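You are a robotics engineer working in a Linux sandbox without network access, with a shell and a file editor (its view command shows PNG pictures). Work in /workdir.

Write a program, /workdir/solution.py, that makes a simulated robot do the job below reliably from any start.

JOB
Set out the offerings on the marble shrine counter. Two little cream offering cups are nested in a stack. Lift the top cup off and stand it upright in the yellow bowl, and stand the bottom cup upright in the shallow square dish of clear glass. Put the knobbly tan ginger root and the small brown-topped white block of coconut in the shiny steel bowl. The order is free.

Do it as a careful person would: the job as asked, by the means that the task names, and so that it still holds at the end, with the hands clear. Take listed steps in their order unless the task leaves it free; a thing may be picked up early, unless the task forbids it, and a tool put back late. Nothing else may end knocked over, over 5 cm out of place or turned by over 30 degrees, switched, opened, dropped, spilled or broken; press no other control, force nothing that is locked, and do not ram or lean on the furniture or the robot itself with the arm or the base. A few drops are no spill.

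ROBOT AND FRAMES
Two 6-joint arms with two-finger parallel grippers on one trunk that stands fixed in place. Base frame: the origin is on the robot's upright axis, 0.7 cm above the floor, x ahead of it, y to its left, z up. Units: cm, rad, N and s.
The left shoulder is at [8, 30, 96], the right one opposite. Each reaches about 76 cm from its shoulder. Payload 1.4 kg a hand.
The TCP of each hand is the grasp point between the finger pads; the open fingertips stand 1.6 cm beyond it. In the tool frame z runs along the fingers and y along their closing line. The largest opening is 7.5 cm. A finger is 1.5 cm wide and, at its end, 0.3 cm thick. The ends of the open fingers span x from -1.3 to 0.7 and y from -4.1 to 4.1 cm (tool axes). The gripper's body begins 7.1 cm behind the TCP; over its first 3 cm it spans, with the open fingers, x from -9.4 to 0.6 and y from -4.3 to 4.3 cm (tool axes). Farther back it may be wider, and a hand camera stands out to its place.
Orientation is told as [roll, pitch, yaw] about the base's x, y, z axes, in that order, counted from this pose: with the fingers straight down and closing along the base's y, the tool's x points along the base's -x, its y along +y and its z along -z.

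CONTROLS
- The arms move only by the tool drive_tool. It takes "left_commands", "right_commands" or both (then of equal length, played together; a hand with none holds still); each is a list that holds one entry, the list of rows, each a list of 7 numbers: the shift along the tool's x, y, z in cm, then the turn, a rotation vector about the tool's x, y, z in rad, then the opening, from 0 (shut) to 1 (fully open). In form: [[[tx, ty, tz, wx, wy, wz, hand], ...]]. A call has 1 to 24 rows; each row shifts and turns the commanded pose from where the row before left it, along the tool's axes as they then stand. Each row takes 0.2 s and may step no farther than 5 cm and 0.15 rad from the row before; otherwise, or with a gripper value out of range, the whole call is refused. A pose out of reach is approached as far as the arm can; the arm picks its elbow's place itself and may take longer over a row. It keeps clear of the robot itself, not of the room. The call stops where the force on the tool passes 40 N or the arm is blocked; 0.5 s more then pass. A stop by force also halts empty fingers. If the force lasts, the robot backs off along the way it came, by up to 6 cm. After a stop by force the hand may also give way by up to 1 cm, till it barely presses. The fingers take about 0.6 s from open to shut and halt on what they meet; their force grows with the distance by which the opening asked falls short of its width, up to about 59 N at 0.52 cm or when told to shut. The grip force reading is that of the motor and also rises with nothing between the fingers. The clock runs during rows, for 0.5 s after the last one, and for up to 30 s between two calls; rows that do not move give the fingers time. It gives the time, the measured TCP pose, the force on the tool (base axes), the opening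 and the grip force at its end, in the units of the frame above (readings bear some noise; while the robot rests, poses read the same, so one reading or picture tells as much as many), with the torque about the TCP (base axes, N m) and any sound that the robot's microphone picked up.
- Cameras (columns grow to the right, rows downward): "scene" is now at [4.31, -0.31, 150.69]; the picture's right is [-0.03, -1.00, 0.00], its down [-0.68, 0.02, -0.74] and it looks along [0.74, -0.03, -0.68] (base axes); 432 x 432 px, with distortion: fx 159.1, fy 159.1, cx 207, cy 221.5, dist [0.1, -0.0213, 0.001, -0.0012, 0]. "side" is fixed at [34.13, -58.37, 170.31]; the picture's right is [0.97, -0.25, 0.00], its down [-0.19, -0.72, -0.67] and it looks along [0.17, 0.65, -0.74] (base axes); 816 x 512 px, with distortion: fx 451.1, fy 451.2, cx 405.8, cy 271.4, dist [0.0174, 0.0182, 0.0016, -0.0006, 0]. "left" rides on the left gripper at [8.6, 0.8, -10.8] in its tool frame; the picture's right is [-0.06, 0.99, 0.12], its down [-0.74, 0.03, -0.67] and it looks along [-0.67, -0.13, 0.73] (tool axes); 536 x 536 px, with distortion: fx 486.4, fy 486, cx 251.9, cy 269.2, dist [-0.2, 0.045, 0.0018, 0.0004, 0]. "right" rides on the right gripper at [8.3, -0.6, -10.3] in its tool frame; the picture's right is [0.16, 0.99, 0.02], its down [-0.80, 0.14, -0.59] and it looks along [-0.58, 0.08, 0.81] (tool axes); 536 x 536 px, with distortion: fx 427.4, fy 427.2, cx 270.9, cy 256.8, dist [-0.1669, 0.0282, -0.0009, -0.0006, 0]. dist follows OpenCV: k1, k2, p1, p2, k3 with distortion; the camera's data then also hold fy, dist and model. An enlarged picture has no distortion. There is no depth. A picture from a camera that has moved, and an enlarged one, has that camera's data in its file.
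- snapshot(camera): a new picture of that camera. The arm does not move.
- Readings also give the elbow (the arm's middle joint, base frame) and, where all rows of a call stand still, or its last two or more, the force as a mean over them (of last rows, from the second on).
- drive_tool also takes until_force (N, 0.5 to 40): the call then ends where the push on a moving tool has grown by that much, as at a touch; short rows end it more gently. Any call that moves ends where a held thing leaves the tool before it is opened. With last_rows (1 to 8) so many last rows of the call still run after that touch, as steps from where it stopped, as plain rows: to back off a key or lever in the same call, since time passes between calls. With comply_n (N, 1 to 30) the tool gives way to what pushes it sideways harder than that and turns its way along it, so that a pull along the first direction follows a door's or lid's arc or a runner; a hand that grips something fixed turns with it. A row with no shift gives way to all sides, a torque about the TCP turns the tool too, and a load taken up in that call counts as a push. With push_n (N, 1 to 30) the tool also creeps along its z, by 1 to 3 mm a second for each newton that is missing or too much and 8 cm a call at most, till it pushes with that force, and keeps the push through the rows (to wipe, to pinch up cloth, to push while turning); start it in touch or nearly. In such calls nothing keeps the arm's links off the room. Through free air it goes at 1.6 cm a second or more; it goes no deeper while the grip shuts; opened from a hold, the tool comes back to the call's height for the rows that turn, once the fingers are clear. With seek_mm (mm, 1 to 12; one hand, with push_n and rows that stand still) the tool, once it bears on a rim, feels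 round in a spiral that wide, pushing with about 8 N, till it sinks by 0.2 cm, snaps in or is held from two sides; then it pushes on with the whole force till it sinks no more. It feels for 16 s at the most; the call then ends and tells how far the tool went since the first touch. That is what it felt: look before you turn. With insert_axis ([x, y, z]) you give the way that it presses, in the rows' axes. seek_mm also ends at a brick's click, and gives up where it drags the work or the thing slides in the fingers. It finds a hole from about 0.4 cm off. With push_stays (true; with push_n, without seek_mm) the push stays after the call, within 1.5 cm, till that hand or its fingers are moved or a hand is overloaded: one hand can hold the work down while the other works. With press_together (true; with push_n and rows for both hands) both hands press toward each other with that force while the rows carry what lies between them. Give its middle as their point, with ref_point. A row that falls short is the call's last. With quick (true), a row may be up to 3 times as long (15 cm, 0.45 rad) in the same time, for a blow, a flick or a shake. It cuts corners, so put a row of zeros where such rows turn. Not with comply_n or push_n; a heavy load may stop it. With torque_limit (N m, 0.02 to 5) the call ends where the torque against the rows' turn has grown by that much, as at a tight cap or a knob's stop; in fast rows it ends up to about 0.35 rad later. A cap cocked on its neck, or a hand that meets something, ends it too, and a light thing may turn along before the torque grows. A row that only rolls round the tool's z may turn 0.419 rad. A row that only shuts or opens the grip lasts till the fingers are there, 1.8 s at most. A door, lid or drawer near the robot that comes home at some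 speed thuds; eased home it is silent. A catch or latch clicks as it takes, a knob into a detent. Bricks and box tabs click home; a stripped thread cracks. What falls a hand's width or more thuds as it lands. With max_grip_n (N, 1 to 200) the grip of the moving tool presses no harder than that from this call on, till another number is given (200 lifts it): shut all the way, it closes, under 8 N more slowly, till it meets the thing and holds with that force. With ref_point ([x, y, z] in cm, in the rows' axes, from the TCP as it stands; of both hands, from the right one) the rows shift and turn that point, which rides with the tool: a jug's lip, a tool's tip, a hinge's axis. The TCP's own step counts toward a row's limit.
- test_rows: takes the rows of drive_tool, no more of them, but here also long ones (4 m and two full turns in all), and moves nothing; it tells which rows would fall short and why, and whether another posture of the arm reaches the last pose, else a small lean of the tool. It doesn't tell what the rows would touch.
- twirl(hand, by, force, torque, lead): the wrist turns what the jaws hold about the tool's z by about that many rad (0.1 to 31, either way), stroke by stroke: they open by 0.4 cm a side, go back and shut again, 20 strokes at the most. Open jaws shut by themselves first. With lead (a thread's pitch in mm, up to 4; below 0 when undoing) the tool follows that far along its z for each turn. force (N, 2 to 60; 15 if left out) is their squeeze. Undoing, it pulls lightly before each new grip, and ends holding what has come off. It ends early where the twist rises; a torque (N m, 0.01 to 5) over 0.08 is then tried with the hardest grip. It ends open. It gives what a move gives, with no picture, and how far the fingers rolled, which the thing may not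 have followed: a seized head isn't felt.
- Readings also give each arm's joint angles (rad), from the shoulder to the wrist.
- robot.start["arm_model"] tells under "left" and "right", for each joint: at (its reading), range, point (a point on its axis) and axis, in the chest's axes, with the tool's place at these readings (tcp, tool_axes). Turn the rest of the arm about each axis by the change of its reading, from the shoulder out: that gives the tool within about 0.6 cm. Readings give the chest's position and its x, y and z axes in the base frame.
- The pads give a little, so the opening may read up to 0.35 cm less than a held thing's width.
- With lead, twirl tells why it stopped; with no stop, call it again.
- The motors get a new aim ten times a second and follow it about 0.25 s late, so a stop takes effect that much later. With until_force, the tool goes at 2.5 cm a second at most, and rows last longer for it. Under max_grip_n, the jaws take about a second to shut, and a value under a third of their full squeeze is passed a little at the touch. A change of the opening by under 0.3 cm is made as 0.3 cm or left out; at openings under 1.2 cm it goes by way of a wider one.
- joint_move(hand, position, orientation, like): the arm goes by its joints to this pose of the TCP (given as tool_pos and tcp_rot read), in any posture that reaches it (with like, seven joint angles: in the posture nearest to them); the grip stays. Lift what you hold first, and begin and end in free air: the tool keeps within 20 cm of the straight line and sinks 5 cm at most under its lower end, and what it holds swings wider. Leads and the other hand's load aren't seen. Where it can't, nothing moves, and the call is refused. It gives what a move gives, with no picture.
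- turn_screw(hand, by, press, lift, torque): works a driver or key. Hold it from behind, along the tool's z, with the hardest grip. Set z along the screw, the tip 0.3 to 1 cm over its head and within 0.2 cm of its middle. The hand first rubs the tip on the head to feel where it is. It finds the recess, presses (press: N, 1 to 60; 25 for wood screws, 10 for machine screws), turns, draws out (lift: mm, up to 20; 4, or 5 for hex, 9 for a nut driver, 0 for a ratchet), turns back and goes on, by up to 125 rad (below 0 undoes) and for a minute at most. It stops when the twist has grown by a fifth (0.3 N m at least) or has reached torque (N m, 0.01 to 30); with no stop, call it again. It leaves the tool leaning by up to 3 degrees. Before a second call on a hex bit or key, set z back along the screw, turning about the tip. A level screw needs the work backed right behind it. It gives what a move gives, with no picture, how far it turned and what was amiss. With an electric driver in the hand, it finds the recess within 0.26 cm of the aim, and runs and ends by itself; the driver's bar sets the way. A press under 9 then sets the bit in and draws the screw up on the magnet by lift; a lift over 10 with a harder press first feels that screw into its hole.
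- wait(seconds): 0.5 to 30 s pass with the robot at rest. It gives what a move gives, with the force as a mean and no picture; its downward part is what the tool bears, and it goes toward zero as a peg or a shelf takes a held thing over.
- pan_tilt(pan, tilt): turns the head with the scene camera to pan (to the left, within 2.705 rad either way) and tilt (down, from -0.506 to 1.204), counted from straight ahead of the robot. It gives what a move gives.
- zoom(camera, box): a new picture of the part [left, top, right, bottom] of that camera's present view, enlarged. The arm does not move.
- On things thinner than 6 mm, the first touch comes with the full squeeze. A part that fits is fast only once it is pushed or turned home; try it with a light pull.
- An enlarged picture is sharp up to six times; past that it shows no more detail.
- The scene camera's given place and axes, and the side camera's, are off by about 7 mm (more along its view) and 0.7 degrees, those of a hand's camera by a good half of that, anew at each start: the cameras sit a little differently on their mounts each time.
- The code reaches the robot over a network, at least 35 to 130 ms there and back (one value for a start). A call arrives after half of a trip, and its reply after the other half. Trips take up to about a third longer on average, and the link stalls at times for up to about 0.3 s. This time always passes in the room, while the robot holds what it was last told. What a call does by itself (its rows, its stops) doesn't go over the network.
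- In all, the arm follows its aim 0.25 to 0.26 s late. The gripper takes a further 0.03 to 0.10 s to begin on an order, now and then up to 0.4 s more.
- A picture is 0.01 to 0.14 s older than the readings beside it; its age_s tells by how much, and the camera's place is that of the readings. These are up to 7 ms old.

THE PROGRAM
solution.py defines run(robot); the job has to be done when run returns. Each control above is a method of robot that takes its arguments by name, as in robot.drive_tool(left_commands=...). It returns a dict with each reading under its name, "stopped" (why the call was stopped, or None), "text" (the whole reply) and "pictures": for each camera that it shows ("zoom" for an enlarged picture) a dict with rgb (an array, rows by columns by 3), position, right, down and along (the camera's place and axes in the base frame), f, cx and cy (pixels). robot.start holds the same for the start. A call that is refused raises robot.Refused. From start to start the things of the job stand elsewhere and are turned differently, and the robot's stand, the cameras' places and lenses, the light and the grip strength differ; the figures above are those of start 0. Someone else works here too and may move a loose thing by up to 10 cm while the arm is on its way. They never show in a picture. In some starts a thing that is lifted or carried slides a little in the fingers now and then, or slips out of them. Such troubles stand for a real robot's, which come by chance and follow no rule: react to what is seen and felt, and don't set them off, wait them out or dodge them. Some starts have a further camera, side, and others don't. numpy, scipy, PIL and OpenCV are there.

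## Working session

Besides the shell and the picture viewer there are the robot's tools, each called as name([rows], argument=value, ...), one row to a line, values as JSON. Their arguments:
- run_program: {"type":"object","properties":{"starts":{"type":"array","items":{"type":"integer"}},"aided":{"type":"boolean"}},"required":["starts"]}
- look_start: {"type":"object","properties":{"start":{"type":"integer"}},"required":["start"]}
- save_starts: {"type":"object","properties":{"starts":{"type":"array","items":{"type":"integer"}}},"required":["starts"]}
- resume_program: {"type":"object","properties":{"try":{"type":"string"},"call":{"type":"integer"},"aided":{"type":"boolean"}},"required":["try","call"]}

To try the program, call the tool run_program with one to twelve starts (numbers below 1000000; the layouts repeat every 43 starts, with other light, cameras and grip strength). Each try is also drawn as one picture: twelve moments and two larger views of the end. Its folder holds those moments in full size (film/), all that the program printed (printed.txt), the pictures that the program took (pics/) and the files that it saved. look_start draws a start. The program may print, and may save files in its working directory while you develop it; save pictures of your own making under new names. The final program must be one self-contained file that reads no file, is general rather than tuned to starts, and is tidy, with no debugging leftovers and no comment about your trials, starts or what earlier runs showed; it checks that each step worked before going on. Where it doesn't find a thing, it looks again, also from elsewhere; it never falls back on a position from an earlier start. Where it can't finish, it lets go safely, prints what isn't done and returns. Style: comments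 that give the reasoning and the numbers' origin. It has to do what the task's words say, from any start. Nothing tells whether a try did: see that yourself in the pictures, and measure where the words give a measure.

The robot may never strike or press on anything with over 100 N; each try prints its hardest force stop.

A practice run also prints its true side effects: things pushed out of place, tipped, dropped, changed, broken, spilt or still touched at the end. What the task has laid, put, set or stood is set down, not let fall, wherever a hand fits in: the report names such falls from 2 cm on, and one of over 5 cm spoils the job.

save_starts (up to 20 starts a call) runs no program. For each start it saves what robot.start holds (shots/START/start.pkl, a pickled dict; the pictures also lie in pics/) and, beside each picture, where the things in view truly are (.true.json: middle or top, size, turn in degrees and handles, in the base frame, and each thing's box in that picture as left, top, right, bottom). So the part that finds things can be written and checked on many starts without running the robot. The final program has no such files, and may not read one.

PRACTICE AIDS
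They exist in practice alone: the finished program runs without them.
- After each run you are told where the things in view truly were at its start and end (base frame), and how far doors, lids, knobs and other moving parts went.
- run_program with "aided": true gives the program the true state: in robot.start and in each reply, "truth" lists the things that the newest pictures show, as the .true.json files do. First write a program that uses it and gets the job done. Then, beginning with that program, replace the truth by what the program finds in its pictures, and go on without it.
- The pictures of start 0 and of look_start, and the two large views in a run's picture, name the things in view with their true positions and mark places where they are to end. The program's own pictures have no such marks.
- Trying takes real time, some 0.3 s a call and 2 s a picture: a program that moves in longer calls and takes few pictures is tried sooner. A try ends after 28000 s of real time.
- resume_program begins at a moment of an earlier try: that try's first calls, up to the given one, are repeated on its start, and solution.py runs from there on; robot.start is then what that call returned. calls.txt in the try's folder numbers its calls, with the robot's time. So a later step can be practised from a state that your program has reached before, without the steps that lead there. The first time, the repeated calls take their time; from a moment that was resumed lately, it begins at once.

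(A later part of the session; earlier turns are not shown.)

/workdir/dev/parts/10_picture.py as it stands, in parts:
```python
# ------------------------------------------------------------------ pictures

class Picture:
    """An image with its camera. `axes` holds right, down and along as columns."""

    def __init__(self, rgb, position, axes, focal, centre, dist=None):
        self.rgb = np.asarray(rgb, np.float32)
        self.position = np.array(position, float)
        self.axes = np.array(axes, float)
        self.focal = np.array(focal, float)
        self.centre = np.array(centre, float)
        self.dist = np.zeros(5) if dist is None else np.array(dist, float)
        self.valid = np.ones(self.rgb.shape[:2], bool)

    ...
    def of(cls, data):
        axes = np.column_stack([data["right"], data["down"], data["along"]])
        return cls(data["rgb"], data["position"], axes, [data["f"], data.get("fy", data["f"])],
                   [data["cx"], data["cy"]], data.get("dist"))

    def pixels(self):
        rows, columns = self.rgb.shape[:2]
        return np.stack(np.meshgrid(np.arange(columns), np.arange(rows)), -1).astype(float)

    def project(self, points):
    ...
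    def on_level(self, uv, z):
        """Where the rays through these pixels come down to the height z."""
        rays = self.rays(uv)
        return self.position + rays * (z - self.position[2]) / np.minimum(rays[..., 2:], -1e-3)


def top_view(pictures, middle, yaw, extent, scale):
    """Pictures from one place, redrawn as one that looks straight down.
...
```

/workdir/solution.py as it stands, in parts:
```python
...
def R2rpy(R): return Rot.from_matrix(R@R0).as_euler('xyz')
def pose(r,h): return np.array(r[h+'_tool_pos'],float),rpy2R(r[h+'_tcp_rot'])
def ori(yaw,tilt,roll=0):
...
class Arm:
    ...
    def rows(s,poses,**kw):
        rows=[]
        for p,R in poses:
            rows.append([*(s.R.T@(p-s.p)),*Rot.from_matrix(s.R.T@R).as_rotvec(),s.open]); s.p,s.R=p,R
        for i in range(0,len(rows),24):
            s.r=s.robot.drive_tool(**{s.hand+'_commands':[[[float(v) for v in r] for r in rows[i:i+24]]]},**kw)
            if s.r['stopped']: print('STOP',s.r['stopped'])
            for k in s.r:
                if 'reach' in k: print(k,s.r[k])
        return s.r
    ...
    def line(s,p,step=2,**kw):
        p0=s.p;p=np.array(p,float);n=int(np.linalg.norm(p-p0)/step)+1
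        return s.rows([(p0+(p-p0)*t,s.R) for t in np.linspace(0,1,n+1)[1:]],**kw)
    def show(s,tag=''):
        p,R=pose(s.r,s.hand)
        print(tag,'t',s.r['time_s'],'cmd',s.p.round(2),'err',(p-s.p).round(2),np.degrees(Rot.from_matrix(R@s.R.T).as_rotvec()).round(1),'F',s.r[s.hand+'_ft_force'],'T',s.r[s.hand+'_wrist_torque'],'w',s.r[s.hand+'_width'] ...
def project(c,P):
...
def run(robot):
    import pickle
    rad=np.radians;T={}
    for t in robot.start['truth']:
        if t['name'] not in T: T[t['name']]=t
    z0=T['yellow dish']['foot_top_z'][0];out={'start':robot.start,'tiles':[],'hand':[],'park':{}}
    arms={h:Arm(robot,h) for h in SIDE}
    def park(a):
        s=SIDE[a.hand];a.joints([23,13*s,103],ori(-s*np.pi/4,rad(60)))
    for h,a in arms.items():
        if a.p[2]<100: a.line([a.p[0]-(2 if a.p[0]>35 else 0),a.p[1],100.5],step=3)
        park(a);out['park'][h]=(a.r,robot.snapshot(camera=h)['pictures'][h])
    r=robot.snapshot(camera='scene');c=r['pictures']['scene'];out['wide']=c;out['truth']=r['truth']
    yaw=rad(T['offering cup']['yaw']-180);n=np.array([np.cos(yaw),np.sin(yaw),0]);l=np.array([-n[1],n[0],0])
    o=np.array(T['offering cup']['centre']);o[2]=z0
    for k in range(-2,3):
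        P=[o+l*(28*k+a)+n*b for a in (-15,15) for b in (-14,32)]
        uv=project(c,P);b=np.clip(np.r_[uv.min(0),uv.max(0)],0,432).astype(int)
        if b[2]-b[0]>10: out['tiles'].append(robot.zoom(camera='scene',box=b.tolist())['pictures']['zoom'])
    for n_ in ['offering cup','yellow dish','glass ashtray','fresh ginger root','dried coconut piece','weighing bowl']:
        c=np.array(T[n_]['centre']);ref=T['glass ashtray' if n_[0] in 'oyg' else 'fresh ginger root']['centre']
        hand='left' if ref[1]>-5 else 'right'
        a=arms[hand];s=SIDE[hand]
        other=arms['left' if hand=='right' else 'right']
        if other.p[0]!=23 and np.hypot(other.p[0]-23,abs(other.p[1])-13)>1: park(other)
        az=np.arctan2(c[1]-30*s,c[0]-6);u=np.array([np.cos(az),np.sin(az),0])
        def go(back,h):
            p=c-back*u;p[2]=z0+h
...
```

```bash
cd /workdir/dev && mkdir -p old && cp -r parts old/parts1 && cat > parts/00_head.py <<'EOF'
"""Set out the offerings on the shrine counter."""
import copy
import functools
import itertools
from collections import namedtuple

import cv2
import numpy as np
from scipy import ndimage
from scipy.optimize import least_squares
from scipy.spatial.transform import Rotation

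UP = np.array([0.0, 0.0, 1.0])
LEVEL = np.array([1.0, 1.0, 0.0])
DEGREE = np.pi / 180

HOMES = {"top cup": "yellow", "bottom cup": "glass", "coconut": "steel", "ginger": "steel"}
FOODS = ("coconut", "ginger")
SLAB = 3.0  # thickness of the marble, cm
SPAN = 70.0  # the arms reach no farther than this along the counter, either way


class Setback(Exception):
    """A step didn't work; the job looks again and tries anew."""


def turn(vector):
    """Rotation matrix (or matrices) of a rotation vector."""
    return Rotation.from_rotvec(vector).as_matrix()


def turn_vector(matrix):
    return Rotation.from_matrix(matrix).as_rotvec()


def heading(angle):
    """Level unit vector(s) at this angle from the base's x."""
    return np.stack([np.cos(angle), np.sin(angle), np.zeros_like(angle)], -1)


def bearing(vector):
    return np.arctan2(vector[..., 1], vector[..., 0])


def length(vector):
    return np.linalg.norm(vector, axis=-1)


def unit(vector):
    return vector / np.maximum(length(vector), 1e-9)[..., None]


def combinations(*values):
    """Every combination of these values, as one flat array for each."""
    return [grid.ravel() for grid in np.meshgrid(*values, indexing="ij")]


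def blur(image, sigma):
    return cv2.GaussianBlur(image, (0, 0), sigma)


def grow(mask, pixels):
    """The mask widened by so many pixels."""
    return cv2.distanceTransform((~mask).astype(np.uint8), cv2.DIST_L2, 3) <= pixels


def sample(image, uv):
    """Bilinear values of an image at pixel places of any shape; 0 outside it."""
    flat = np.nan_to_num(uv).reshape(-1, uv.shape[-2], 2).clip(-9e3, 9e3).astype(np.float32)
    values = cv2.remap(image, flat, None, cv2.INTER_LINEAR)
    return values.reshape(uv.shape[:-1] + image.shape[2:])


EOF
python3 - <<'EOF'
s=open('parts/10_picture.py').read()
s=s.replace('''    def pixels(self):''','''    def moved(self, position, axes):
        """The picture with its camera carried from a frame's own axes to where that frame stands."""
        return Picture(self.rgb, position + axes @ self.position, axes @ self.axes,
                       self.focal, self.centre, self.dist)

    def halved(self):
        rgb = cv2.resize(self.rgb, None, fx=0.5, fy=0.5, interpolation=cv2.INTER_AREA)
        return Picture(rgb, self.position, self.axes, self.focal / 2, self.centre / 2 - 0.25, self.dist)

    def pixels(self):''')
s+='''def hull_mask(picture, points):
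    """The part of a picture that the convex hull of these points covers."""
    mask = np.zeros(picture.rgb.shape[:2], np.uint8)
    points = points[(points - picture.position) @ picture.axes[:, 2] > 0.5]
    if len(points) > 2:
        corners = picture.project(points).clip(-9e3, 9e3).round().astype(np.int32)
        cv2.fillConvexPoly(mask, cv2.convexHull(corners), 1)
    return mask > 0


def covered(picture, bodies):
    """The part of a picture that these things or arms cover."""
    mask = np.zeros(picture.rgb.shape[:2], bool)
    for body in bodies:
        mask |= body.mask(picture)
    return mask


def colours(rgb, marble):
    """Colour classes as masks. They are told against the marble, so a colour cast cancels."""
    tint = np.log((blur(rgb, 1.2) + 3) / (np.median(rgb[marble], 0) + 3))
    red, green, blue = np.moveaxis(tint, -1, 0)
    dark = green < -0.75
    yellow = green - blue > np.maximum(0.45, 2.2 * (red - green))
    warm = (red - blue > 0.2) & (red - green > 0.06) & ~yellow
    brown = warm & (2 * (red - 2 * green + blue) - green > 0.47)  # redder and darker than tan
    return {"dark": dark & (red - blue < 0.25), "yellow": yellow, "warm": warm, "brown": brown,
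            "tan": warm & ~brown, "plain": (np.abs(red - blue) < 0.3) & ~dark}


'''
open('parts/10_picture.py','w').write(s)
EOF
cat > parts/20_shapes.py <<'EOF'
# -------------------------------------------------------------------- shapes

class Shape:
    """A round or square body, told by (radius, height) pairs in cm.

    wall: the outside, from foot to rim. hollow: the inside, from the axis out to the rim.
    rings: level edges seen all round from above. arcs: level edges seen on the near side only.
    spine: how much farther the body reaches along its x than its radius says.
    """

    def __init__(self, wall, hollow=(), rings=(), arcs=(), spine=0.0, square=False):
        self.wall = np.array(wall, float)
        self.radius, self.height = self.wall[:, 0].max(), self.wall[-1, 1]
        self.top = np.array([*(hollow or [(0, self.height)]), (self.radius, self.height)], float)
        self.floor = self.top[0, 1]
        self.rings, self.arcs, self.spine, self.square = list(rings), list(arcs), spine, square

    def ring(self, radius, height, count=44):
        """Points on a level ring, and its outward normals there."""
        out = heading((np.arange(count) + 0.499) * 2 * np.pi / count)
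        points = out / np.abs(out).max(1, keepdims=True) if self.square else out
        return points * (radius + self.spine, radius, 0) + height * UP, np.trunc(points) if self.square else out

    @functools.cached_property
    def surface(self):
        return np.vstack([self.ring(radius, height, 20)[0] for radius, height in self.wall])

    @functools.cached_property
    def depths(self):
        """Signed distance from the body by height (from -5 cm on) and radius, in half millimetres."""
        solid = np.zeros((1000, 400), np.uint8)
        section = np.vstack([(0, 0), self.wall, self.top[::-1]]) + (0, 5)
        cv2.fillPoly(solid, [np.round(section * 20).astype(np.int32)], 1)
        outside, inside = (cv2.distanceTransform(part, cv2.DIST_L2, 5) for part in (1 - solid, solid))
        return (outside - inside) / 20

    def radii(self, points):
        x, y = np.maximum(np.abs(points[..., 0]) - self.spine, 0), np.abs(points[..., 1])
        return np.maximum(x, y) if self.square else np.sqrt(x * x + y * y)

    def outline(self, eyes):
        """Points, tangents and visibility of the edges seen from these eyes, in the body's frame."""
        flare = (self.wall[1, 0] - self.wall[0, 0]) / (self.wall[1, 1] - self.wall[0, 1])
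        parts = []
        for radius, height in self.rings + self.arcs:
            edge, out = self.ring(radius, height)
            seen = ((eyes[:, None] - edge) * (out - flare * UP)).sum(-1) > 0
            if (radius, height) in self.rings:
                seen |= eyes[:, 2:] > height
            parts.append((np.broadcast_to(edge, seen.shape + (3,)),
                          np.broadcast_to(np.cross(UP, out), seen.shape + (3,)), seen))
        if not self.square:
            parts += self.flanks(eyes)
        return [np.concatenate(column, 1) for column in zip(*parts)]

    def flanks(self, eyes):
        """The two lines on a round wall along which the sight lines graze it."""
        heights = np.linspace(0.08, 0.92, 12) * self.height
        radii = np.interp(heights, self.wall[:, 1], self.wall[:, 0])
        flares = (np.interp(heights + 0.01, self.wall[:, 1], self.wall[:, 0]) - radii) / 0.01
        cosine = (radii + flares * (eyes[:, 2:] - heights)) / length(eyes[:, None, :2])
        parts = []
        for sign in (1, -1):
            out = heading(bearing(eyes)[:, None] + sign * np.arccos(cosine.clip(-1, 1)))
            parts.append((out * radii[:, None] + heights[:, None] * UP, out * flares[:, None] + UP,
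                          np.abs(cosine) < 1))
        return parts


class Lumpy(Shape):
    """A body whose outline is that of a few overlapping ellipsoids, given as (centre, radii)."""

    def __init__(self, lumps, wall, spine):
        super().__init__(wall, spine=spine)
        self.lumps = np.array(lumps, float)
        ball = unit(np.column_stack(combinations(*[(-1.0, 0, 1)] * 3)))
        self.surface = np.vstack([centre + radii * ball for centre, radii in self.lumps])

    def outline(self, eyes):
        parts = []
        for index, (centre, radii) in enumerate(self.lumps):
            sight = (eyes - centre) / radii  # so scaled, the lump is a ball of radius 1
            share = 1 / length(sight)[:, None, None]
            first = unit(np.cross(sight, UP + 0.01))[:, None]
            second = np.cross(unit(sight)[:, None], first)
            angles = np.arange(0, 2 * np.pi, 0.6 / radii.sum())[:, None]
            circle = np.cos(angles) * first + np.sin(angles) * second
            limb = centre + radii * (share ** 2 * sight[:, None] + np.sqrt(1 - share ** 2) * circle)
            seen = np.ones(limb.shape[:2], bool)
            for other, size in np.delete(self.lumps, index, 0):
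                seen &= length(np.cross((limb - other) / size, unit((limb - eyes[:, None]) / size))) > 1
            parts.append((limb, (np.cos(angles) * second - np.sin(angles) * first) * radii, seen))
        return [np.concatenate(column, 1) for column in zip(*parts)]


SHAPES = {
    "cup": Shape([(1.41, 0), (2.4, 3.62)], rings=[(2.28, 3.6)], arcs=[(1.41, 0)]),
    "stack": Shape([(1.41, 0), (2.4, 3.62), (2.1, 3.63), (2.4, 4.82)],
                   rings=[(2.28, 4.8)], arcs=[(2.28, 3.62), (1.41, 0)]),
    "yellow": Shape([(3.42, 0), (5.98, 6.15)], hollow=[(0, 0.7), (2.8, 0.7), (5.3, 6.15)],
                    rings=[(5.93, 6.13)], arcs=[(3.35, 0)]),
    "steel": Shape([(3.4, 0), (4.65, 1.5), (6.1, 3.35), (6.45, 5.6)],
                   hollow=[(0, 0.7), (3.2, 0.7), (5.5, 3.4), (6.0, 5.6)], rings=[(6.5, 5.6)], arcs=[(3.4, 0.1)]),
    "glass": Shape([(6.0, 0), (6.0, 2.7)], hollow=[(0, 1.2), (4.6, 1.2), (4.7, 2.7)],
                   rings=[(5.92, 2.52), (4.65, 2.45), (5.95, 0.08)], square=True),
    "coconut": Shape([(1.42, 0), (1.42, 1.6)], rings=[(1.43, 1.5)], arcs=[(1.33, 1.15), (1.3, 0.15)],
                     spine=0.62, square=True),
    "ginger": Lumpy([[(0, 0, 1.1), (2.92, 1.23, 1.09)], [(1.09, 1.17, 0.8), (0.92, 0.92, 0.68)],
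                     [(-1.43, -1.12, 0.73), (0.67, 0.67, 0.54)]], [(1.2, 0), (1.7, 0.9), (0.5, 2.2)], spine=1.3),
    "pagoda": Shape([(6.0, 0), (0.5, 40)]),
    "censer": Shape([(4.2, 0), (7.2, 4.5), (8.0, 9.1)]),
}

# The colour class of each kind, and the share of its outline's inside that should have it.
LOOKS = {"cup": ("plain", 0.3), "stack": ("plain", 0.6), "yellow": ("yellow", 0.6), "steel": ("plain", 0.5),
         "glass": ("plain", 0.6), "coconut": ("brown", 0.3), "ginger": ("tan", 0.5)}


class Thing:
    """A shape whose foot is at `place`; `score` tells how well it matched its picture."""

    def __init__(self, kind, place, axes=np.eye(3), scale=1.0, score=0.0):
        self.kind, self.shape, self.score = kind, SHAPES[kind], score
        self.place, self.axes, self.scale = np.array(place, float), axes, scale
        self.middle = self.at_height(self.shape.height / 2)
        self.surface = self.outward(self.shape.surface)

    def outward(self, points):
        """Points of the shape's frame in the frame that the thing stands in."""
        return self.place + self.scale * points @ self.axes.T

    def inward(self, points):
        return (points - self.place) @ self.axes / self.scale

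    def at_height(self, height):
        return self.outward(height * UP)

    def moved(self, position, axes=np.eye(3)):
        return Thing(self.kind, position + axes @ self.place, axes @ self.axes, self.scale, self.score)

    def seen_from(self, position, axes):
        return self.moved(-position @ axes, axes.T)

    def mask(self, picture):
        return hull_mask(picture, self.surface)

    def distance(self, points):
        """Signed distance of points from the body; far points read too near, but still far."""
        local = self.inward(points)
        rows = (20 * local[..., 2] + 100.5).astype(int).clip(0, 999)
        columns = (20 * self.shape.radii(local) + 0.5).astype(int).clip(0, 399)
        return self.shape.depths[rows, columns] * self.scale

    def top_under(self, points):
        """Height of the upright body's upper surface under these points; its foot's beside it."""
        radii = self.shape.radii(self.inward(points))
        return self.place[2] + self.scale * np.interp(radii, *self.shape.top.T, right=0)


# ------------------------------------------------------------ outline fitting

def climb(score, start, spread, rounds=8, count=120):
    """Maximise score(vectors) near `start` by drawing samples about the best so far."""
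    random = np.random.default_rng(0)
    best, middle, spread = np.array(start, float), np.array(start, float), np.array(spread, float)
    for _ in range(rounds):
        tries = np.vstack([best, middle, middle + spread * random.standard_normal((count, len(best)))])
        scores = score(tries)
        order = np.argsort(-scores)[:8]
        best = tries[order[0]]
        middle = (best + tries[order[:4]].mean(0)) / 2
        spread = 0.35 * spread + 0.5 * np.sqrt(((tries[order] - middle) ** 2).mean(0))
    return best, float(scores[order[0]])


class Edges:
    """Which way the edges of a picture run, whatever their contrast.

    The field is the colour structure tensor over the edge energy near by, so that the faint rim
    of a cream cup on marble counts about as much as a strong edge, and veins average out to 0.
    """

    def __init__(self, picture, hidden):
        self.picture, self.hidden = picture, hidden
        self.fields = {}

    def field(self, soft, hue_only=False):
        """The two tensor terms and whether a pixel is seen, blurred by `soft` pixels."""
        key = soft, hue_only
        if key not in self.fields:
            self.fields[key] = blur(self.field(0, hue_only), soft) if soft else self.tensor(hue_only)
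        return self.fields[key]

    def tensor(self, hue_only):
        sigma = 1.8 if hue_only else 1.0
        image = blur(np.log(self.picture.rgb + 20), sigma)
        if hue_only:
            image -= image.mean(-1, keepdims=True)
        gx, gy = (cv2.Sobel(image, -1, *order, scale=1 / 8) for order in ((1, 0), (0, 1)))
        energy = (gx * gx + gy * gy).sum(-1)
        grain = 2 * np.percentile(energy[self.picture.valid], 30) + 1e-9
        norm = energy / 2 + blur(energy, 3 * sigma) + grain
        field = np.dstack([(gx * gx - gy * gy).sum(-1), 2 * (gx * gy).sum(-1), norm]) / norm[..., None]
        return field * ~grow(self.hidden, 4)[..., None]

    def support(self, points, tangents, visible, soft=0.8, hue_only=False):
        """Mean agreement (about 0 by chance, about 1 at best) of 3-D curves with the edges."""
        uv = self.picture.project(points)
        u, v = np.moveaxis(unit(self.picture.project(points + 0.01 * tangents) - uv), -1, 0)
        a, b, seen = np.moveaxis(sample(self.field(soft, hue_only), uv), -1, 0)
        agreement = ((a * (v * v - u * u) - 2 * b * u * v) * visible).sum(-1)
        # Hidden stretches are excused, but no more than six tenths of an outline.
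        return agreement / (np.maximum((seen * visible).sum(-1), 0.4 * visible.sum(-1)) + 1e-6)

    def fit(self, thing, shift=(0.3, 0.3, 0), twist=(0, 0, 0), size=0.0, soft=2.5):
        """The thing moved to match best. The numbers say how far it may be off, in cm, rad and share."""
        spread = np.array([*shift, *twist, size], float)
        # The ginger's dark rings would pass for its outline, but they have its hue.
        hue_only = thing.kind == "ginger"

        def changed(changes):
            turns = turn(changes[:, 3:6])
            places = thing.middle + changes[:, :3] + turns @ (thing.place - thing.middle)
            return places, turns @ thing.axes, thing.scale + changes[:, 6:]

        def scores(changes, softness):
            places, axes, scales = changed(changes)
            eyes = np.einsum("ni,nij->nj", self.picture.position - places, axes) / scales
            points, tangents, visible = thing.shape.outline(eyes)
            frames = axes.transpose(0, 2, 1) * scales[..., None]
            stray = ((changes / np.maximum(spread, 1e-6)) ** 2).sum(1)
            return self.support(points @ frames + places[:, None], tangents @ frames, visible,
                                softness, hue_only) - 0.004 * stray

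        count = 30 * np.count_nonzero(spread)
        change, _ = climb(lambda changes: scores(changes, soft), np.zeros(7), spread, count=count)
        change, score = climb(lambda changes: scores(changes, 1.0), change, 0.2 * spread, 6, count)
        places, axes, scales = changed(change[None])
        return Thing(thing.kind, places[0], axes[0], scales[0, 0], score)


EOF
cat > parts/30_survey.py <<'EOF'
# ------------------------------------------------- the counter from the head

class Counter:
    """The marble top: its height, the heading to its wall, and how far off its edge and the wall are."""

    def __init__(self, z, yaw, front, back):
        self.z, self.yaw, self.front, self.back = z, yaw, front, back
        self.inward, self.leftward = heading(yaw), heading(yaw + np.pi / 2)
        self.middle = self.inward * (front + back) / 2 + z * UP

    def covers(self, points, margin=0.0):
        depth = points @ self.inward
        return (depth > self.front + margin) & (depth < self.back - margin)

    def distance(self, points):
        """Distance from the counter and its wall; the edge is known to a centimetre or so."""
        depth = points @ self.inward
        return np.minimum(np.maximum(points[..., 2] - self.z, self.front - 1.2 - depth), self.back - 1.2 - depth)


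def counter_heading(picture, pan, z):
    """The heading, near the head's, across which the longest straight lines run."""
    image = blur(np.log(top_view([picture], 65 * heading(pan) + z * UP, pan, (150, 130), 3).rgb + 20), 0.8)

    def straightness(degrees):
        warp = cv2.getRotationMatrix2D((225, 195), -degrees, 1) - [0, 0, 75]
        strip = cv2.warpAffine(image, warp, (300, 210))
        return (np.median(np.gradient(strip, axis=0), 1) ** 2).sum()

    return pan + max(np.arange(-25, 25.1, 0.5), key=straightness) * DEGREE


def find_counter(pictures, yaw, z, per_cm, arms):
    """The counter is the band with veins; the wall behind it and the doors below it are plain."""
    view = top_view(pictures, 65 * heading(yaw) + z * UP, yaw, (110, 80), per_cm)
    change = np.abs(np.gradient(blur(np.log(view.rgb.mean(-1) + 20), 0.3 * per_cm), axis=1))
    change[~view.valid | covered(view, arms)] = 0
    veined = np.percentile(change, 60, axis=1)
    gain = np.cumsum(np.minimum(veined / (np.percentile(veined, 80) + 1e-9), 0.7) - 0.35)
    last = np.argmax(gain - np.minimum.accumulate(gain))
    first = np.argmin(gain[:last + 1])
    # The band ends at the lower edge of the slab's front face, which is veined too.
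    return Counter(z, yaw, view.on_level([0, last], z - SLAB) @ heading(yaw),
                   view.on_level([0, first], z) @ heading(yaw))


class Survey:
    """The counter as the head camera sees it, redrawn from above, and the things in it."""

    PER_CM = 10  # about the detail that the head camera's enlargements hold at the counter

    def __init__(self, pictures, counter, arms):
        self.counter = counter
        self.view = top_view(pictures, counter.middle + 4 * counter.inward, counter.yaw,
                             (2 * SPAN, counter.back - counter.front + 20), self.PER_CM)
        self.hidden = covered(self.view, arms) | ~self.view.valid
        self.ground = self.view.on_level(self.view.pixels(), counter.z)
        self.top = counter.covers(self.ground, 0.5) & ~self.hidden
        self.colours = colours(self.view.rgb, self.top)
        self.edges = Edges(self.view, self.hidden)

    def rim_response(self, thing):
        """How well the thing's top rings match about every second pixel; they look alike everywhere."""
        rings = [thing.shape.ring(radius, height) for radius, height in thing.shape.rings[:2]]
        points, out = (np.vstack(column) for column in zip(*rings))
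        uv = self.view.project(thing.outward(points)) - self.view.project(thing.at_height(thing.shape.height))
        uv = np.round(uv / 2).astype(int)
        u, v, _ = (out @ thing.axes.T @ self.view.axes).T
        half = np.abs(uv).max()
        kernel = np.zeros((2 * half + 1, 2 * half + 1, 2), np.float32)
        kernel[uv[:, 1] + half, uv[:, 0] + half] = np.column_stack([u * u - v * v, 2 * u * v]) / len(u)
        field = self.edges.field(2.0)[::2, ::2]
        return sum(cv2.filter2D(field[..., i], -1, kernel[..., i], borderType=cv2.BORDER_CONSTANT)
                   for i in (0, 1))

    def guesses(self, kind, z, allowed):
        """A few likely poses for a thing of this kind whose foot is at height z."""
        shape = SHAPES[kind]
        variants = [(0.0, 1.0)]
        if kind in FOODS:  # a small warm patch on a plain ground
            warm = self.colours["warm"][::2, ::2].astype(np.float32)
            responses = [blur(warm, 4) - 1.5 * blur(warm, 11)]
        else:
            if shape.square:
                variants = list(itertools.product(np.arange(0, 90, 4.5) * DEGREE, (0.9, 0.95, 1.0, 1.05)))
            responses = (self.rim_response(Thing(kind, self.counter.middle, turn(yaw * UP), scale))
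                         for yaw, scale in variants)
        best, which = -1.0, 0
        for index, response in enumerate(responses):
            best, which = np.maximum(best, response), np.where(response > best, index, which)
        height = 0.6 * shape.height if kind in FOODS else shape.height
        places = self.view.on_level(self.view.pixels()[::2, ::2], z + height) - height * UP
        best = best * allowed(places)
        peaks = np.argwhere((best == ndimage.maximum_filter(best, 9)) & (best > max(0.5 * best.max(), 0.05)))
        for row, column in sorted(peaks, key=lambda peak: -best[tuple(peak)])[:5]:
            yaw, scale = variants[which[row, column]]
            for eighth in range({"ginger": 8, "coconut": 4}.get(kind, 1)):
                yield Thing(kind, places[row, column], turn((yaw + eighth * np.pi / 4) * UP), scale)

    def refit(self, thing, size=0.0):
        """The thing fitted near where it is given; its score is cut if its colour is wrong."""
        yaw = 0.3 if thing.kind in FOODS else 0.05 * thing.shape.square
        thing = self.edges.fit(thing, twist=(0, 0, yaw), size=size)
        area = thing.mask(self.view) & ~self.hidden
        colour, least = LOOKS[thing.kind]
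        thing.score *= min(1.0, (self.colours[colour] & area).sum() / max(area.sum(), 1) / least)
        return thing

    def find(self, kind, allowed=None, z=None):
        """The matches for a kind, best first, where `allowed(places)` says it may stand."""
        guesses = self.guesses(kind, self.counter.z if z is None else z, allowed or self.counter.covers)
        matches = sorted((self.refit(guess, 0.025) for guess in guesses), key=lambda thing: -thing.score)
        return [thing for thing in matches if thing.score > 0.45]

    def is_stack(self, stack):
        """Whether a second rim shows below the top one; without it, a single cup stands there."""
        points, out = stack.shape.ring(*stack.shape.arcs[0])
        near = out @ unit(stack.inward(self.view.position) * LEVEL) > 0.3
        return self.edges.support(stack.outward(points), np.cross(UP, out) @ stack.axes.T, near) > 0.3

    def ornaments(self, things):
        """The pagodas and the censer: big coloured or dark patches, whose nearest point is their foot."""
        known = grow(covered(self.view, things), 4) | self.hidden
        known |= self.ground @ self.counter.inward < self.counter.front
        sight = (self.ground - self.view.position) * LEVEL
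        found = []
        for kind, colour in (("pagoda", self.colours["warm"] | self.colours["yellow"]),
                             ("censer", self.colours["dark"])):
            labels, count = ndimage.label(grow(~grow(~colour | known, 12), 12))  # thin streaks go
            for label in range(1, count + 1):
                patch = sight[labels == label]
                if len(patch) > 50 * self.PER_CM ** 2:
                    radius, ranges = SHAPES[kind].wall[0, 0], length(patch)
                    way = unit(patch[ranges < ranges.min() + 2 * radius].mean(0))
                    place = self.view.position + way * (ranges.min() + 0.9 * radius)
                    found.append(Thing(kind, [*place[:2], self.counter.z]))
        return found

    def chart(self, things):
        """The marble's brightness, and where nothing stands on it."""
        bare = ~grow(~self.top | ~self.colours["plain"] | covered(self.view, things), 3)
        return Chart(self.view, self.counter.z, np.dstack([np.log(self.view.rgb.mean(-1) + 10), bare]))


# ------------------------------------------ finding a hand by the marble's veins

def veins(grey, seen):
    """The fine pattern of an image, without its shading, from the seen pixels alone."""
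    weight = seen.astype(np.float32)
    fine, coarse = (blur(grey * weight, sigma) / (blur(weight, sigma) + 1e-4) for sigma in (1, 5))
    return (fine - coarse) * weight


class Chart:
    """The veins of the marble as a map, on which a hand's camera finds its own pose."""

    def __init__(self, view, z, layers):
        self.view, self.z, self.layers = view, z, layers

    def matches(self, picture, hidden, window):
        """Points of the marble, and the pixels at which the picture shows their patch of veins."""
        rays = picture.rays(picture.pixels())
        ground = picture.position + rays * (self.z - picture.position[2]) / np.minimum(rays[..., 2:], -1e-3)
        grey, bare = np.moveaxis(sample(self.layers, self.view.project(ground)), -1, 0)
        bare = (bare > 0.99) & (rays[..., 2] < -0.1) & ~hidden
        points, pixels = [], []
        if bare.sum() < 1000:
            return points, pixels
        plain = colours(picture.rgb, bare)["plain"] & ~hidden
        seen = np.pad(veins(np.log(picture.rgb.mean(-1) + 10), ~grow(~plain, 2)), window)
        drawn = veins(grey, bare)
        rows, columns = 17, 29  # wider than high, since the marble is seen at a slant
        for v, u in itertools.product(range(0, len(bare) - rows, 7), range(0, len(bare.T) - columns, 12)):
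            if bare[v:v + rows, u:u + columns].mean() < 0.8:
                continue
            response = cv2.matchTemplate(seen[v:v + rows + 2 * window, u:u + columns + 2 * window],
                                         drawn[v:v + rows, u:u + columns], cv2.TM_CCOEFF_NORMED)
            _, peak, _, (i, j) = cv2.minMaxLoc(response)
            if peak > 0.5 and 0 < i < 2 * window and 0 < j < 2 * window:
                before, after = response[[j, j - 1], [i - 1, i]], response[[j, j + 1], [i + 1, i]]
                fraction = (after - before) / (4 * peak - 2 * before - 2 * after + 1e-6)
                points.append(ground[v + rows // 2, u + columns // 2])
                pixels.append((u + columns // 2 + i - window, v + rows // 2 + j - window) + fraction)
        return np.array(points), np.array(pixels)

    def locate(self, picture, hidden, position, axes, doubt):
        """The true pose of the tool that carries this picture, or None if too few veins agree.

        `doubt` is 1 where the given pose may be off by 2 cm and 5 degrees, and less in proportion.
        """
        picture, hidden = picture.halved(), grow(hidden, 6)[::2, ::2]
        for window in (int(56 * doubt), 6, 3):
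            points, pixels = self.matches(picture.moved(position, axes), hidden, window)
            if len(points) < 25:
                return None
            spread = np.array([1.5, 1.5, 1.2, 0.06, 0.06, 0.06]) * (window + 4) / 56

            def misses(change):
                step = change * spread
                return picture.moved(position + step[:3], turn(step[3:]) @ axes).project(points) - pixels

            change, agreeing = consensus(misses, 3.0 if window > 10 else 1.2)
            position, axes = position + (change * spread)[:3], turn((change * spread)[3:]) @ axes
        return (position, axes) if agreeing >= max(25, len(points) / 2) else None


def consensus(misses, tolerance):
    """The six numbers, each about 1 in size, that bring most of `misses` under the tolerance."""
    first = misses(np.zeros(6))
    slopes = np.stack([(misses(step) - first) * 1e3 for step in np.eye(6) / 1e3], -1)
    triples = np.random.default_rng(0).integers(len(first), size=(1500, 3))
    a, b = slopes[triples].reshape(-1, 6, 6), first[triples].reshape(-1, 6, 1)
    tries = -np.linalg.solve(a.transpose(0, 2, 1) @ a + np.eye(6), a.transpose(0, 2, 1) @ b)[..., 0]
    errors = length(first + np.einsum("nij,kj->kni", slopes, tries)) / tolerance
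    best = np.argmax(np.maximum(1 - errors ** 2, 0).sum(1) - 0.1 * (tries ** 2).sum(1))
    agree = errors[best] < 1
    fit = least_squares(lambda x: np.r_[misses(x)[agree].ravel(), x], tries[best], loss="soft_l1", f_scale=0.5)
    return fit.x, agree.sum()


EOF
cat > parts/40_arm.py <<'EOF'
# ---------------------------------------------------------------------- arms

SIDES = {"left": 1.0, "right": -1.0}
# Link lengths (cm) and the forearm's crank (rad), as robot.start["arm_model"] gives them.
UPPER_ARM, FOREARM, CRANK, WRIST, TOOL_AHEAD, TOOL_ASIDE = 26.4, 25.22, 0.2402, 7.4, 16.66, 4.4
# Ranges of swivel, shoulder, elbow and the wrist's pitch, yaw and roll, a little inside the true
# ones. The elbow keeps a bend, for a nearly straight arm can't be steered lengthwise.
LOWEST = np.array([-2.4, -1.45, CRANK + 0.33, -1.48, -1.48, -2.0])
HIGHEST = np.array([2.4, 2.0, 2.95, 1.48, 1.48, 2.0])
# How far each joint's command has to lead it before friction lets it move (rad, on the low side).
FRICTION = np.array([0.002, 0.006, 0.004, 0.002, 0.002, 0.002])
FULL_OPENING = 7.5
CORNER = np.array([0.6, 0.0, 1.6])  # of the fingertips: their lowest point when the hand tilts forward
# A finger's two outer edges as its camera sees them: x, distance from the pad's face, z (tool axes).
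FINGER_EDGES = ([(0.6, 0, 1.6), (-0.73, 0, 1.6), (-3.93, 0, -3.0)],
                [(0.6, 0.24, 1.6), (0.6, 0.52, 0), (0.6, 0.74, -1.2), (0.6, 2.16, -4.5)])


def orientation(yaw, tilt):
    """Tool axes with a level closing line, the fingers tilted from straight down toward `yaw`."""
    yaw, tilt = np.broadcast_arrays(yaw, tilt)
    z = np.sin(tilt)[..., None] * heading(yaw) - np.cos(tilt)[..., None] * UP
    y = heading(yaw + np.pi / 2)
    return np.stack([np.cross(y, z), y, z], -1)


def both_fingers(points, width):
    """Points of one finger, with y counted from its pad, on each of the two at this opening."""
    points = np.array(points, float) + (0, width / 2, 0)
    return points, points * (1, -1, 1)


def finger_mask(picture, width):
    """What the fingers cover in a picture that is given in the tool's frame."""
    back, side = FINGER_EDGES
    blade, root = [*back, *side[:3]], [*back[1:], *side[2:], (0.6, 3, -6), (-9, 0, -6)]
    return np.any([hull_mask(picture, part) for points in (blade, root) for part in both_fingers(points, width)], 0)


class Arm:
    """One arm. Its poses are true ones, in the chart's frame; `joints` are as the motors read."""

    def __init__(self, robot, hand):
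        self.robot, self.hand = robot, hand
        self.base = np.array([6.0, 30 * SIDES[hand], 96.0])  # on the swivel's axis
        self.reply = robot.start
        # How the true tool lies against its reading: a shift (base axes) and a turn (tool axes).
        self.shift, self.twist, self.located = np.zeros(3), np.eye(3), False
        self.command = self.reading()
        self.aim = self.joints(*self.command)
        self.sense, self.trim = np.zeros(6), np.zeros(6)
        self.opening = FULL_OPENING
        self.held = None  # a thing, in the tool's frame
        self.lens = (np.array(robot.start["pictures"][hand]["position"]) - self.command[0]) @ self.command[1]
        self.mount_errors = []

    def reading(self):
        axes = Rotation.from_euler("xyz", self.reply[self.hand + "_tcp_rot"]).as_matrix() * (-1, 1, -1)
        return np.array(self.reply[self.hand + "_tool_pos"], float), axes

    def pose(self):
        position, axes = self.reading()
        return position + self.shift, axes @ self.twist

    def width(self):
        return self.reply[self.hand + "_width"]

    def links(self, joints):
        """Places of shoulder, elbow, wrist and TCP, and the tool's axes, as they would be read."""
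        swivel, shoulder, elbow, pitch, yaw, roll = np.moveaxis(joints, -1, 0)[..., None]
        out, across = heading(swivel[..., 0]), heading(swivel[..., 0] + np.pi / 2)

        def slant(angle):
            return np.sin(angle) * out + np.cos(angle) * UP

        droop = shoulder + elbow + pitch
        z = np.cos(yaw) * slant(droop) + np.sin(yaw) * across
        under = slant(droop + np.pi / 2)
        x = np.cos(roll) * under + np.sin(roll) * np.cross(z, under)
        steps = [self.base + 2 * out, UPPER_ARM * slant(shoulder), FOREARM * slant(shoulder + elbow - CRANK),
                 WRIST * slant(droop) + TOOL_AHEAD * z + TOOL_ASIDE * x]
        return np.cumsum(steps, 0), np.stack([x, np.cross(z, x), z], -1)

    def pose_at(self, joints):
        places, axes = self.links(joints)
        return places[3] + self.shift, axes @ self.twist

    def joints(self, position, axes):
        """Joint angles for true poses; out of reach, the elbow comes out straight."""
        axes = axes @ self.twist.T
        x, z = axes[..., 0], axes[..., 2]
        wrist = position - self.shift - TOOL_AHEAD * z - TOOL_ASIDE * x - self.base
        swivel = bearing(wrist)
        out, across = heading(swivel), heading(swivel + np.pi / 2)
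        droop = np.arctan2((z * out).sum(-1), z[..., 2]) % (2 * np.pi)
        ahead = length(wrist * LEVEL) - 2 - WRIST * np.sin(droop)
        high = wrist[..., 2] - WRIST * np.cos(droop)
        cosine = (ahead ** 2 + high ** 2 - UPPER_ARM ** 2 - FOREARM ** 2) / (2 * UPPER_ARM * FOREARM)
        bend = np.arccos(cosine.clip(-1, 1))
        shoulder = np.arctan2(ahead, high) - np.arctan2(FOREARM * np.sin(bend), UPPER_ARM + FOREARM * np.cos(bend))
        under = np.cos(droop)[..., None] * out - np.sin(droop)[..., None] * UP
        roll = np.arctan2((x * np.cross(z, under)).sum(-1), (x * under).sum(-1))
        return np.stack([swivel, shoulder, bend + CRANK, droop - shoulder - bend - CRANK,
                         np.arcsin((z * across).sum(-1).clip(-1, 1)), roll], -1)

    def reaches(self, position, axes):
        joints = self.joints(position, axes)
        return ((joints > LOWEST) & (joints < HIGHEST)).all(-1)

    def nearest(self, position, axes):
        """Joints for a pose; if need be with the fingers tilted up, which reaches farther, or drawn back."""
        tilts, backs = combinations(np.arange(0, 41) * DEGREE, np.arange(0, 8.0, 0.5))
        way = bearing(position - self.base)
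        positions = position - backs[:, None] * heading(way)
        turned = turn(tilts[:, None] * heading(way - np.pi / 2)) @ axes
        best = np.argmin(tilts + 0.15 * backs + 9 * ~self.reaches(positions, turned))
        return self.joints(positions[best], turned[best]).clip(LOWEST, HIGHEST)

    def balls(self, joints, width):
        """Centres and radii of balls that stand for the hand and the arm at these joint angles."""
        share, z = combinations((0, 0.4, 1), (1.6, 1.0, 0.3, -0.5, -1.4, -2.4, -3.4, -4.4, -5.4))
        x = 0.6 - share * (1.33 + 0.7 * (1.6 - z))
        thickness = np.interp(-z, (-1.6, 0, 1.2, 5.4), (0.24, 0.52, 0.74, 2.55))
        fingers = np.vstack(both_fingers(np.column_stack([x, thickness, z]), width))
        housing = np.column_stack(combinations((-0.4, -8.4), (-3.6, -1.2, 1.2, 3.6), (-6.3, -7.9)))
        camera = self.lens + (0.7, 0, -1.0)  # a 2 cm cube behind its lens, on a stalk
        stalk = np.linspace((0.5, 0, -12), camera, 5)[:-1]
        motor = np.linspace((-4.4, 0, -10), (-4.4, 0, -19), 3)
        groups = [(fingers, 0.0), (housing, 1.2), (camera[None], 1.45), (stalk, 0.9), (motor, 3.6)]
        places, axes = self.links(joints)
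        hand = np.vstack([points for points, _ in groups]) @ np.swapaxes(axes @ self.twist, -1, -2)
        arm = np.concatenate([np.linspace(places[i], places[i + 1], 5, axis=-2)[..., 1:, :] for i in (0, 1)], -2)
        radii = np.concatenate([np.full(len(points), radius) for points, radius in groups] + [np.full(8, 4.0)])
        return np.concatenate([hand + places[3][..., None, :], arm], -2) + self.shift, radii

    def mask(self, picture):
        """What the arm and its load cover in a picture from the head, with a margin for their doubt."""
        centres, radii = self.balls(self.aim, self.width())
        corners = unit(np.column_stack(combinations(*[(-1.0, 0, 1)] * 3)))
        shells = centres[:, None] + (radii[:, None, None] + (0.6 if self.located else 1.2)) * corners
        parts = [shells[:27], shells[27:54], shells[54:70], shells[70:75], shells[[75, 76, 77, -1]],
                 shells[78:82], shells[81:]]
        mask = np.any([hull_mask(picture, part.reshape(-1, 3)) for part in parts], 0)
        return mask | self.load().mask(picture) if self.held else mask

    def load(self):
        return self.held.moved(*self.pose())

    def drive(self, steps):
        """Send one row for each of these joint aims, each led by the friction and the trim."""
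        for start in range(0, len(steps), 24):
            rows = []
            for joints, sense in steps[start:start + 24]:
                places, axes = self.links(np.maximum(joints + sense * FRICTION + self.trim, LOWEST - 0.05))
                position, before = self.command
                rows.append(np.r_[(places[3] - position) @ before, turn_vector(before.T @ axes),
                                  self.opening / FULL_OPENING].tolist())
                self.command, self.aim, self.sense = (places[3], axes), joints, sense
            self.reply = self.robot.drive_tool(**{self.hand + "_commands": [rows]}, max_grip_n=15)
            if self.reply["stopped"]:
                self.command = self.reading()
                self.aim = self.joints(*self.pose())
                raise Setback(f"the {self.hand} arm was stopped: {self.reply['stopped']}")

    def sense_toward(self, change):
        return np.where(np.abs(change) > 0.002, np.sign(change), self.sense)

    def follow(self, waypoints, pace=3.0):
        """Go through these joint angles in straight lines, at `pace` cm a row."""
        steps = []
        for start, end in zip([self.aim, *waypoints], waypoints):
            positions, axes = self.pose_at(np.linspace(start, end, 9))
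            travel = length(np.diff(positions, axis=0)).max()
            turning = length(turn_vector(axes[1:] @ axes[:-1].transpose(0, 2, 1))).max()
            count = int(np.ceil(8 * max(travel, 35 * turning) / pace))
            self.sense = self.sense_toward(end - start)
            steps += [(joints, self.sense) for joints in np.linspace(start, end, count + 1)[1:]]
        self.drive(steps)

    def settle(self, joints, tolerance=0.12, rounds=6):
        """Go slowly to these joint angles, and trim the command till the readings agree."""
        self.follow([joints], pace=1.0)
        for _ in range(rounds):
            if np.abs(self.pose_at(joints)[0] - self.pose()[0]).max() < tolerance:
                break
            error = (joints - self.joints(*self.pose())).clip(-0.03, 0.03)
            self.trim = (self.trim + 0.9 * error).clip(-0.06, 0.06)
            self.drive([(joints, self.sense_toward(error))])

    def grip(self, opening):
        self.opening = float(np.clip(opening, 0, FULL_OPENING))
        self.drive([(self.aim, self.sense)] * 2)

    def photo(self):
        """A picture from the hand, in the tool's frame; the fingertips in it set the camera's place right."""
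        position, axes = self.reading()
        picture = Picture.of(self.robot.snapshot(camera=self.hand)["pictures"][self.hand])
        picture = picture.moved(-position @ axes, axes.T)
        if not self.held and len(self.mount_errors) < 5:
            lines = [pair for edge in FINGER_EDGES for line in both_fingers(edge, self.width())
                     for pair in zip(line, line[1:])]
            points = np.vstack([np.linspace(a, b, 12)[1:-1] for a, b in lines])
            tangents = np.repeat([b - a for a, b in lines], 10, 0)
            edges, error = Edges(picture, ~picture.valid), np.zeros(3)
            for soft, spread in ((8, 0.45), (2.5, 0.15), (0.8, 0.06)):
                error, score = climb(lambda errors: edges.support(points - errors[:, None], tangents,
                                                                  np.ones(len(points)), soft),
                                     error, [spread] * 3, 9, 300)
            if score > 0.6:
                self.mount_errors.append(error)
        if self.mount_errors:
            picture.position += np.median(self.mount_errors, 0)
            self.lens = picture.position
        return picture

    def look(self, chart):
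        """Take a picture and find from it the load's pose and the hand's. Gives the picture's edges."""
        picture = self.photo()
        hidden = finger_mask(picture, self.width())
        if self.held:
            self.check_load(Edges(picture, hidden))
            hidden |= grow(self.held.mask(picture), 4)
        found = chart.locate(picture, hidden, *self.pose(), 0.45 if self.located else 1.0)
        if found:
            position, axes = self.reading()
            self.shift, self.twist, self.located = found[0] - position, axes.T @ found[1], True
        return Edges(picture.moved(*self.pose()), hidden)

    def check_load(self, edges):
        """Follow the load where it has slid; a turn is believed only if it fits clearly better."""
        slid = edges.fit(self.held, shift=(0.3, 0.15, 0.3), soft=7)
        turned = edges.fit(slid, shift=(0.3, 0.15, 0.3), twist=(0.12, 0.2, 0.12), soft=7)
        best = turned if turned.score > slid.score + 0.06 else slid
        if best.score > 0.3:
            self.held = best


EOF
cat > parts/50_plan.py <<'EOF'
# ------------------------------------------------------------------ planning

Grasp = namedtuple("Grasp", "cost position axes opening width held")
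Landing = namedtuple("Landing", "cost position axes fall")
RELEASE = 1.0  # how much wider than the load the fingers open to let go, cm


def grips(thing):
    """Ways to pinch a thing: (point, its height over the fingertips, closing angle or None, width, cost)."""
    if thing.kind == "stack":
        # 1.2 cm of the top cup stand out, and the fingertips must stay above the lower rim.
        return [(thing.at_height(4.8), 0.85, None, 4.7, 0.0)]
    if thing.kind == "cup":
        return [(thing.at_height(3.6), 1.2, None, 4.7, 0.0)]
    yaw = bearing(thing.axes[:, 0])
    if thing.kind == "coconut":
        return [(thing.middle, 0.45, yaw + np.pi / 2, 2.85, 0.0), (thing.middle, 0.45, yaw, 4.05, 0.2)]
    return [(thing.middle, 0.75, yaw + np.pi / 2, 3.0, 0.0), (thing.middle, 0.75, yaw, 5.9, 2.0)]


def lifted(thing):
    """What comes along when this thing is pinched and lifted."""
    return Thing("cup", thing.at_height(1.2), thing.axes, thing.scale) if thing.kind == "stack" else thing


class Planner:
    """Chooses poses and ways for one arm among the things that it must not touch."""

    def __init__(self, arm, counter, obstacles):
        self.arm, self.counter, self.obstacles = arm, counter, obstacles

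    def clearance(self, joints, width, load=None):
        """Least gap to the surroundings: of the fingers (with their load), and of the rest."""
        centres, radii = self.arm.balls(joints, width)
        if load:
            positions, axes = self.arm.pose_at(joints)
            centres = np.concatenate([centres, positions[:, None] + load.surface @ axes.transpose(0, 2, 1)], 1)
            radii = np.r_[radii, np.zeros(len(load.surface))]
        gaps = self.counter.distance(centres)
        for thing in self.obstacles:
            near = ((centres[..., :2] - thing.place[:2]) ** 2).sum(-1) < (thing.shape.radius + 8) ** 2
            gaps[near] = np.minimum(gaps[near], thing.distance(centres[near]))
        gaps -= radii
        return gaps[:, radii == 0].min(1), gaps[:, radii > 0].min(1)

    def strain(self, positions, axes, width):
        """A cost for standing at these poses: infinite out of reach or in touch, small where at ease."""
        cost = np.full(len(positions), np.inf)
        able = self.arm.reaches(positions, axes)
        if able.any():
            joints = self.arm.joints(positions[able], axes[able])
            fingers, rest = self.clearance(joints, width)
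            ease = (np.maximum(1.2 - rest, 0) ** 2 + np.maximum(0.8 - fingers, 0) ** 2
                    + 0.4 * joints[:, 4] ** 2 + 8 * np.maximum(LOWEST[2] + 0.3 - joints[:, 2], 0) ** 2)
            cost[able] = np.where(np.minimum(fingers, rest) > 0.15, ease, np.inf)
        return cost

    def grasps(self, thing):
        """The best grasp for each way of pinching and each tilt, cheapest first."""
        found = []
        way = bearing(thing.place - self.arm.base)
        for point, depth, closing, width, cost in grips(thing):
            tilts, yaws = combinations(np.arange(24, 71, 2) * DEGREE, way + np.arange(-80, 81, 4) * DEGREE)
            askew = 0 * yaws if closing is None else (yaws - closing) % np.pi - np.pi / 2
            axes = orientation(yaws, tilts)
            # The point goes in the middle of the stretch that the pads have at its height.
            ahead = np.clip(depth / np.tan(2 * tilts), -0.4, 0.6)
            positions = point - depth * UP - ahead[:, None] * heading(yaws) - axes @ CORNER
            opening = min(width + (1.8 if closing is None else 2.8), FULL_OPENING)
            costs = (cost + self.strain(positions, axes, opening) + (askew * width / 0.7) ** 2
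                     + (tilts - 40 * DEGREE) ** 2)
            costs[np.abs(askew) * width > 1.6] = np.inf
            for tilt in np.unique(tilts[np.isfinite(costs)]):
                i = np.argmin(np.where(tilts == tilt, costs, np.inf))
                held = lifted(thing).seen_from(positions[i], axes[i])
                found.append(Grasp(costs[i], positions[i], axes[i], opening, width, held))
        return sorted(found, key=lambda grasp: grasp.cost)

    def landing(self, held, width, spots, spot_costs):
        """The best pose to let go of a load over one of these spots, or None."""
        cup = held.kind == "cup"
        level = orientation(0.0, 45 * DEGREE)
        level = Rotation.align_vectors([UP], [level @ held.axes[:, 2]])[0].as_matrix() @ level
        way = bearing(spots.mean(0) - self.arm.base)
        leans, yaws, which = combinations((np.arange(-9, 10, 3) if cup else np.arange(-15, 36, 5)) * DEGREE,
                                          way + np.arange(-45, 46, 15) * DEGREE, np.arange(len(spots)))
        axes = turn(yaws[:, None] * UP) @ turn(leans[:, None] * (0, -1, 0)) @ level
        positions = spots[which] - axes @ (held.place if cup else held.middle)
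        points = positions[:, None] + held.surface @ axes.transpose(0, 2, 1)
        floor = np.full(points.shape[:2], self.counter.z)
        for thing in self.obstacles:
            if length(spots - thing.place).min() < 8:
                floor = np.maximum(floor, thing.top_under(points))
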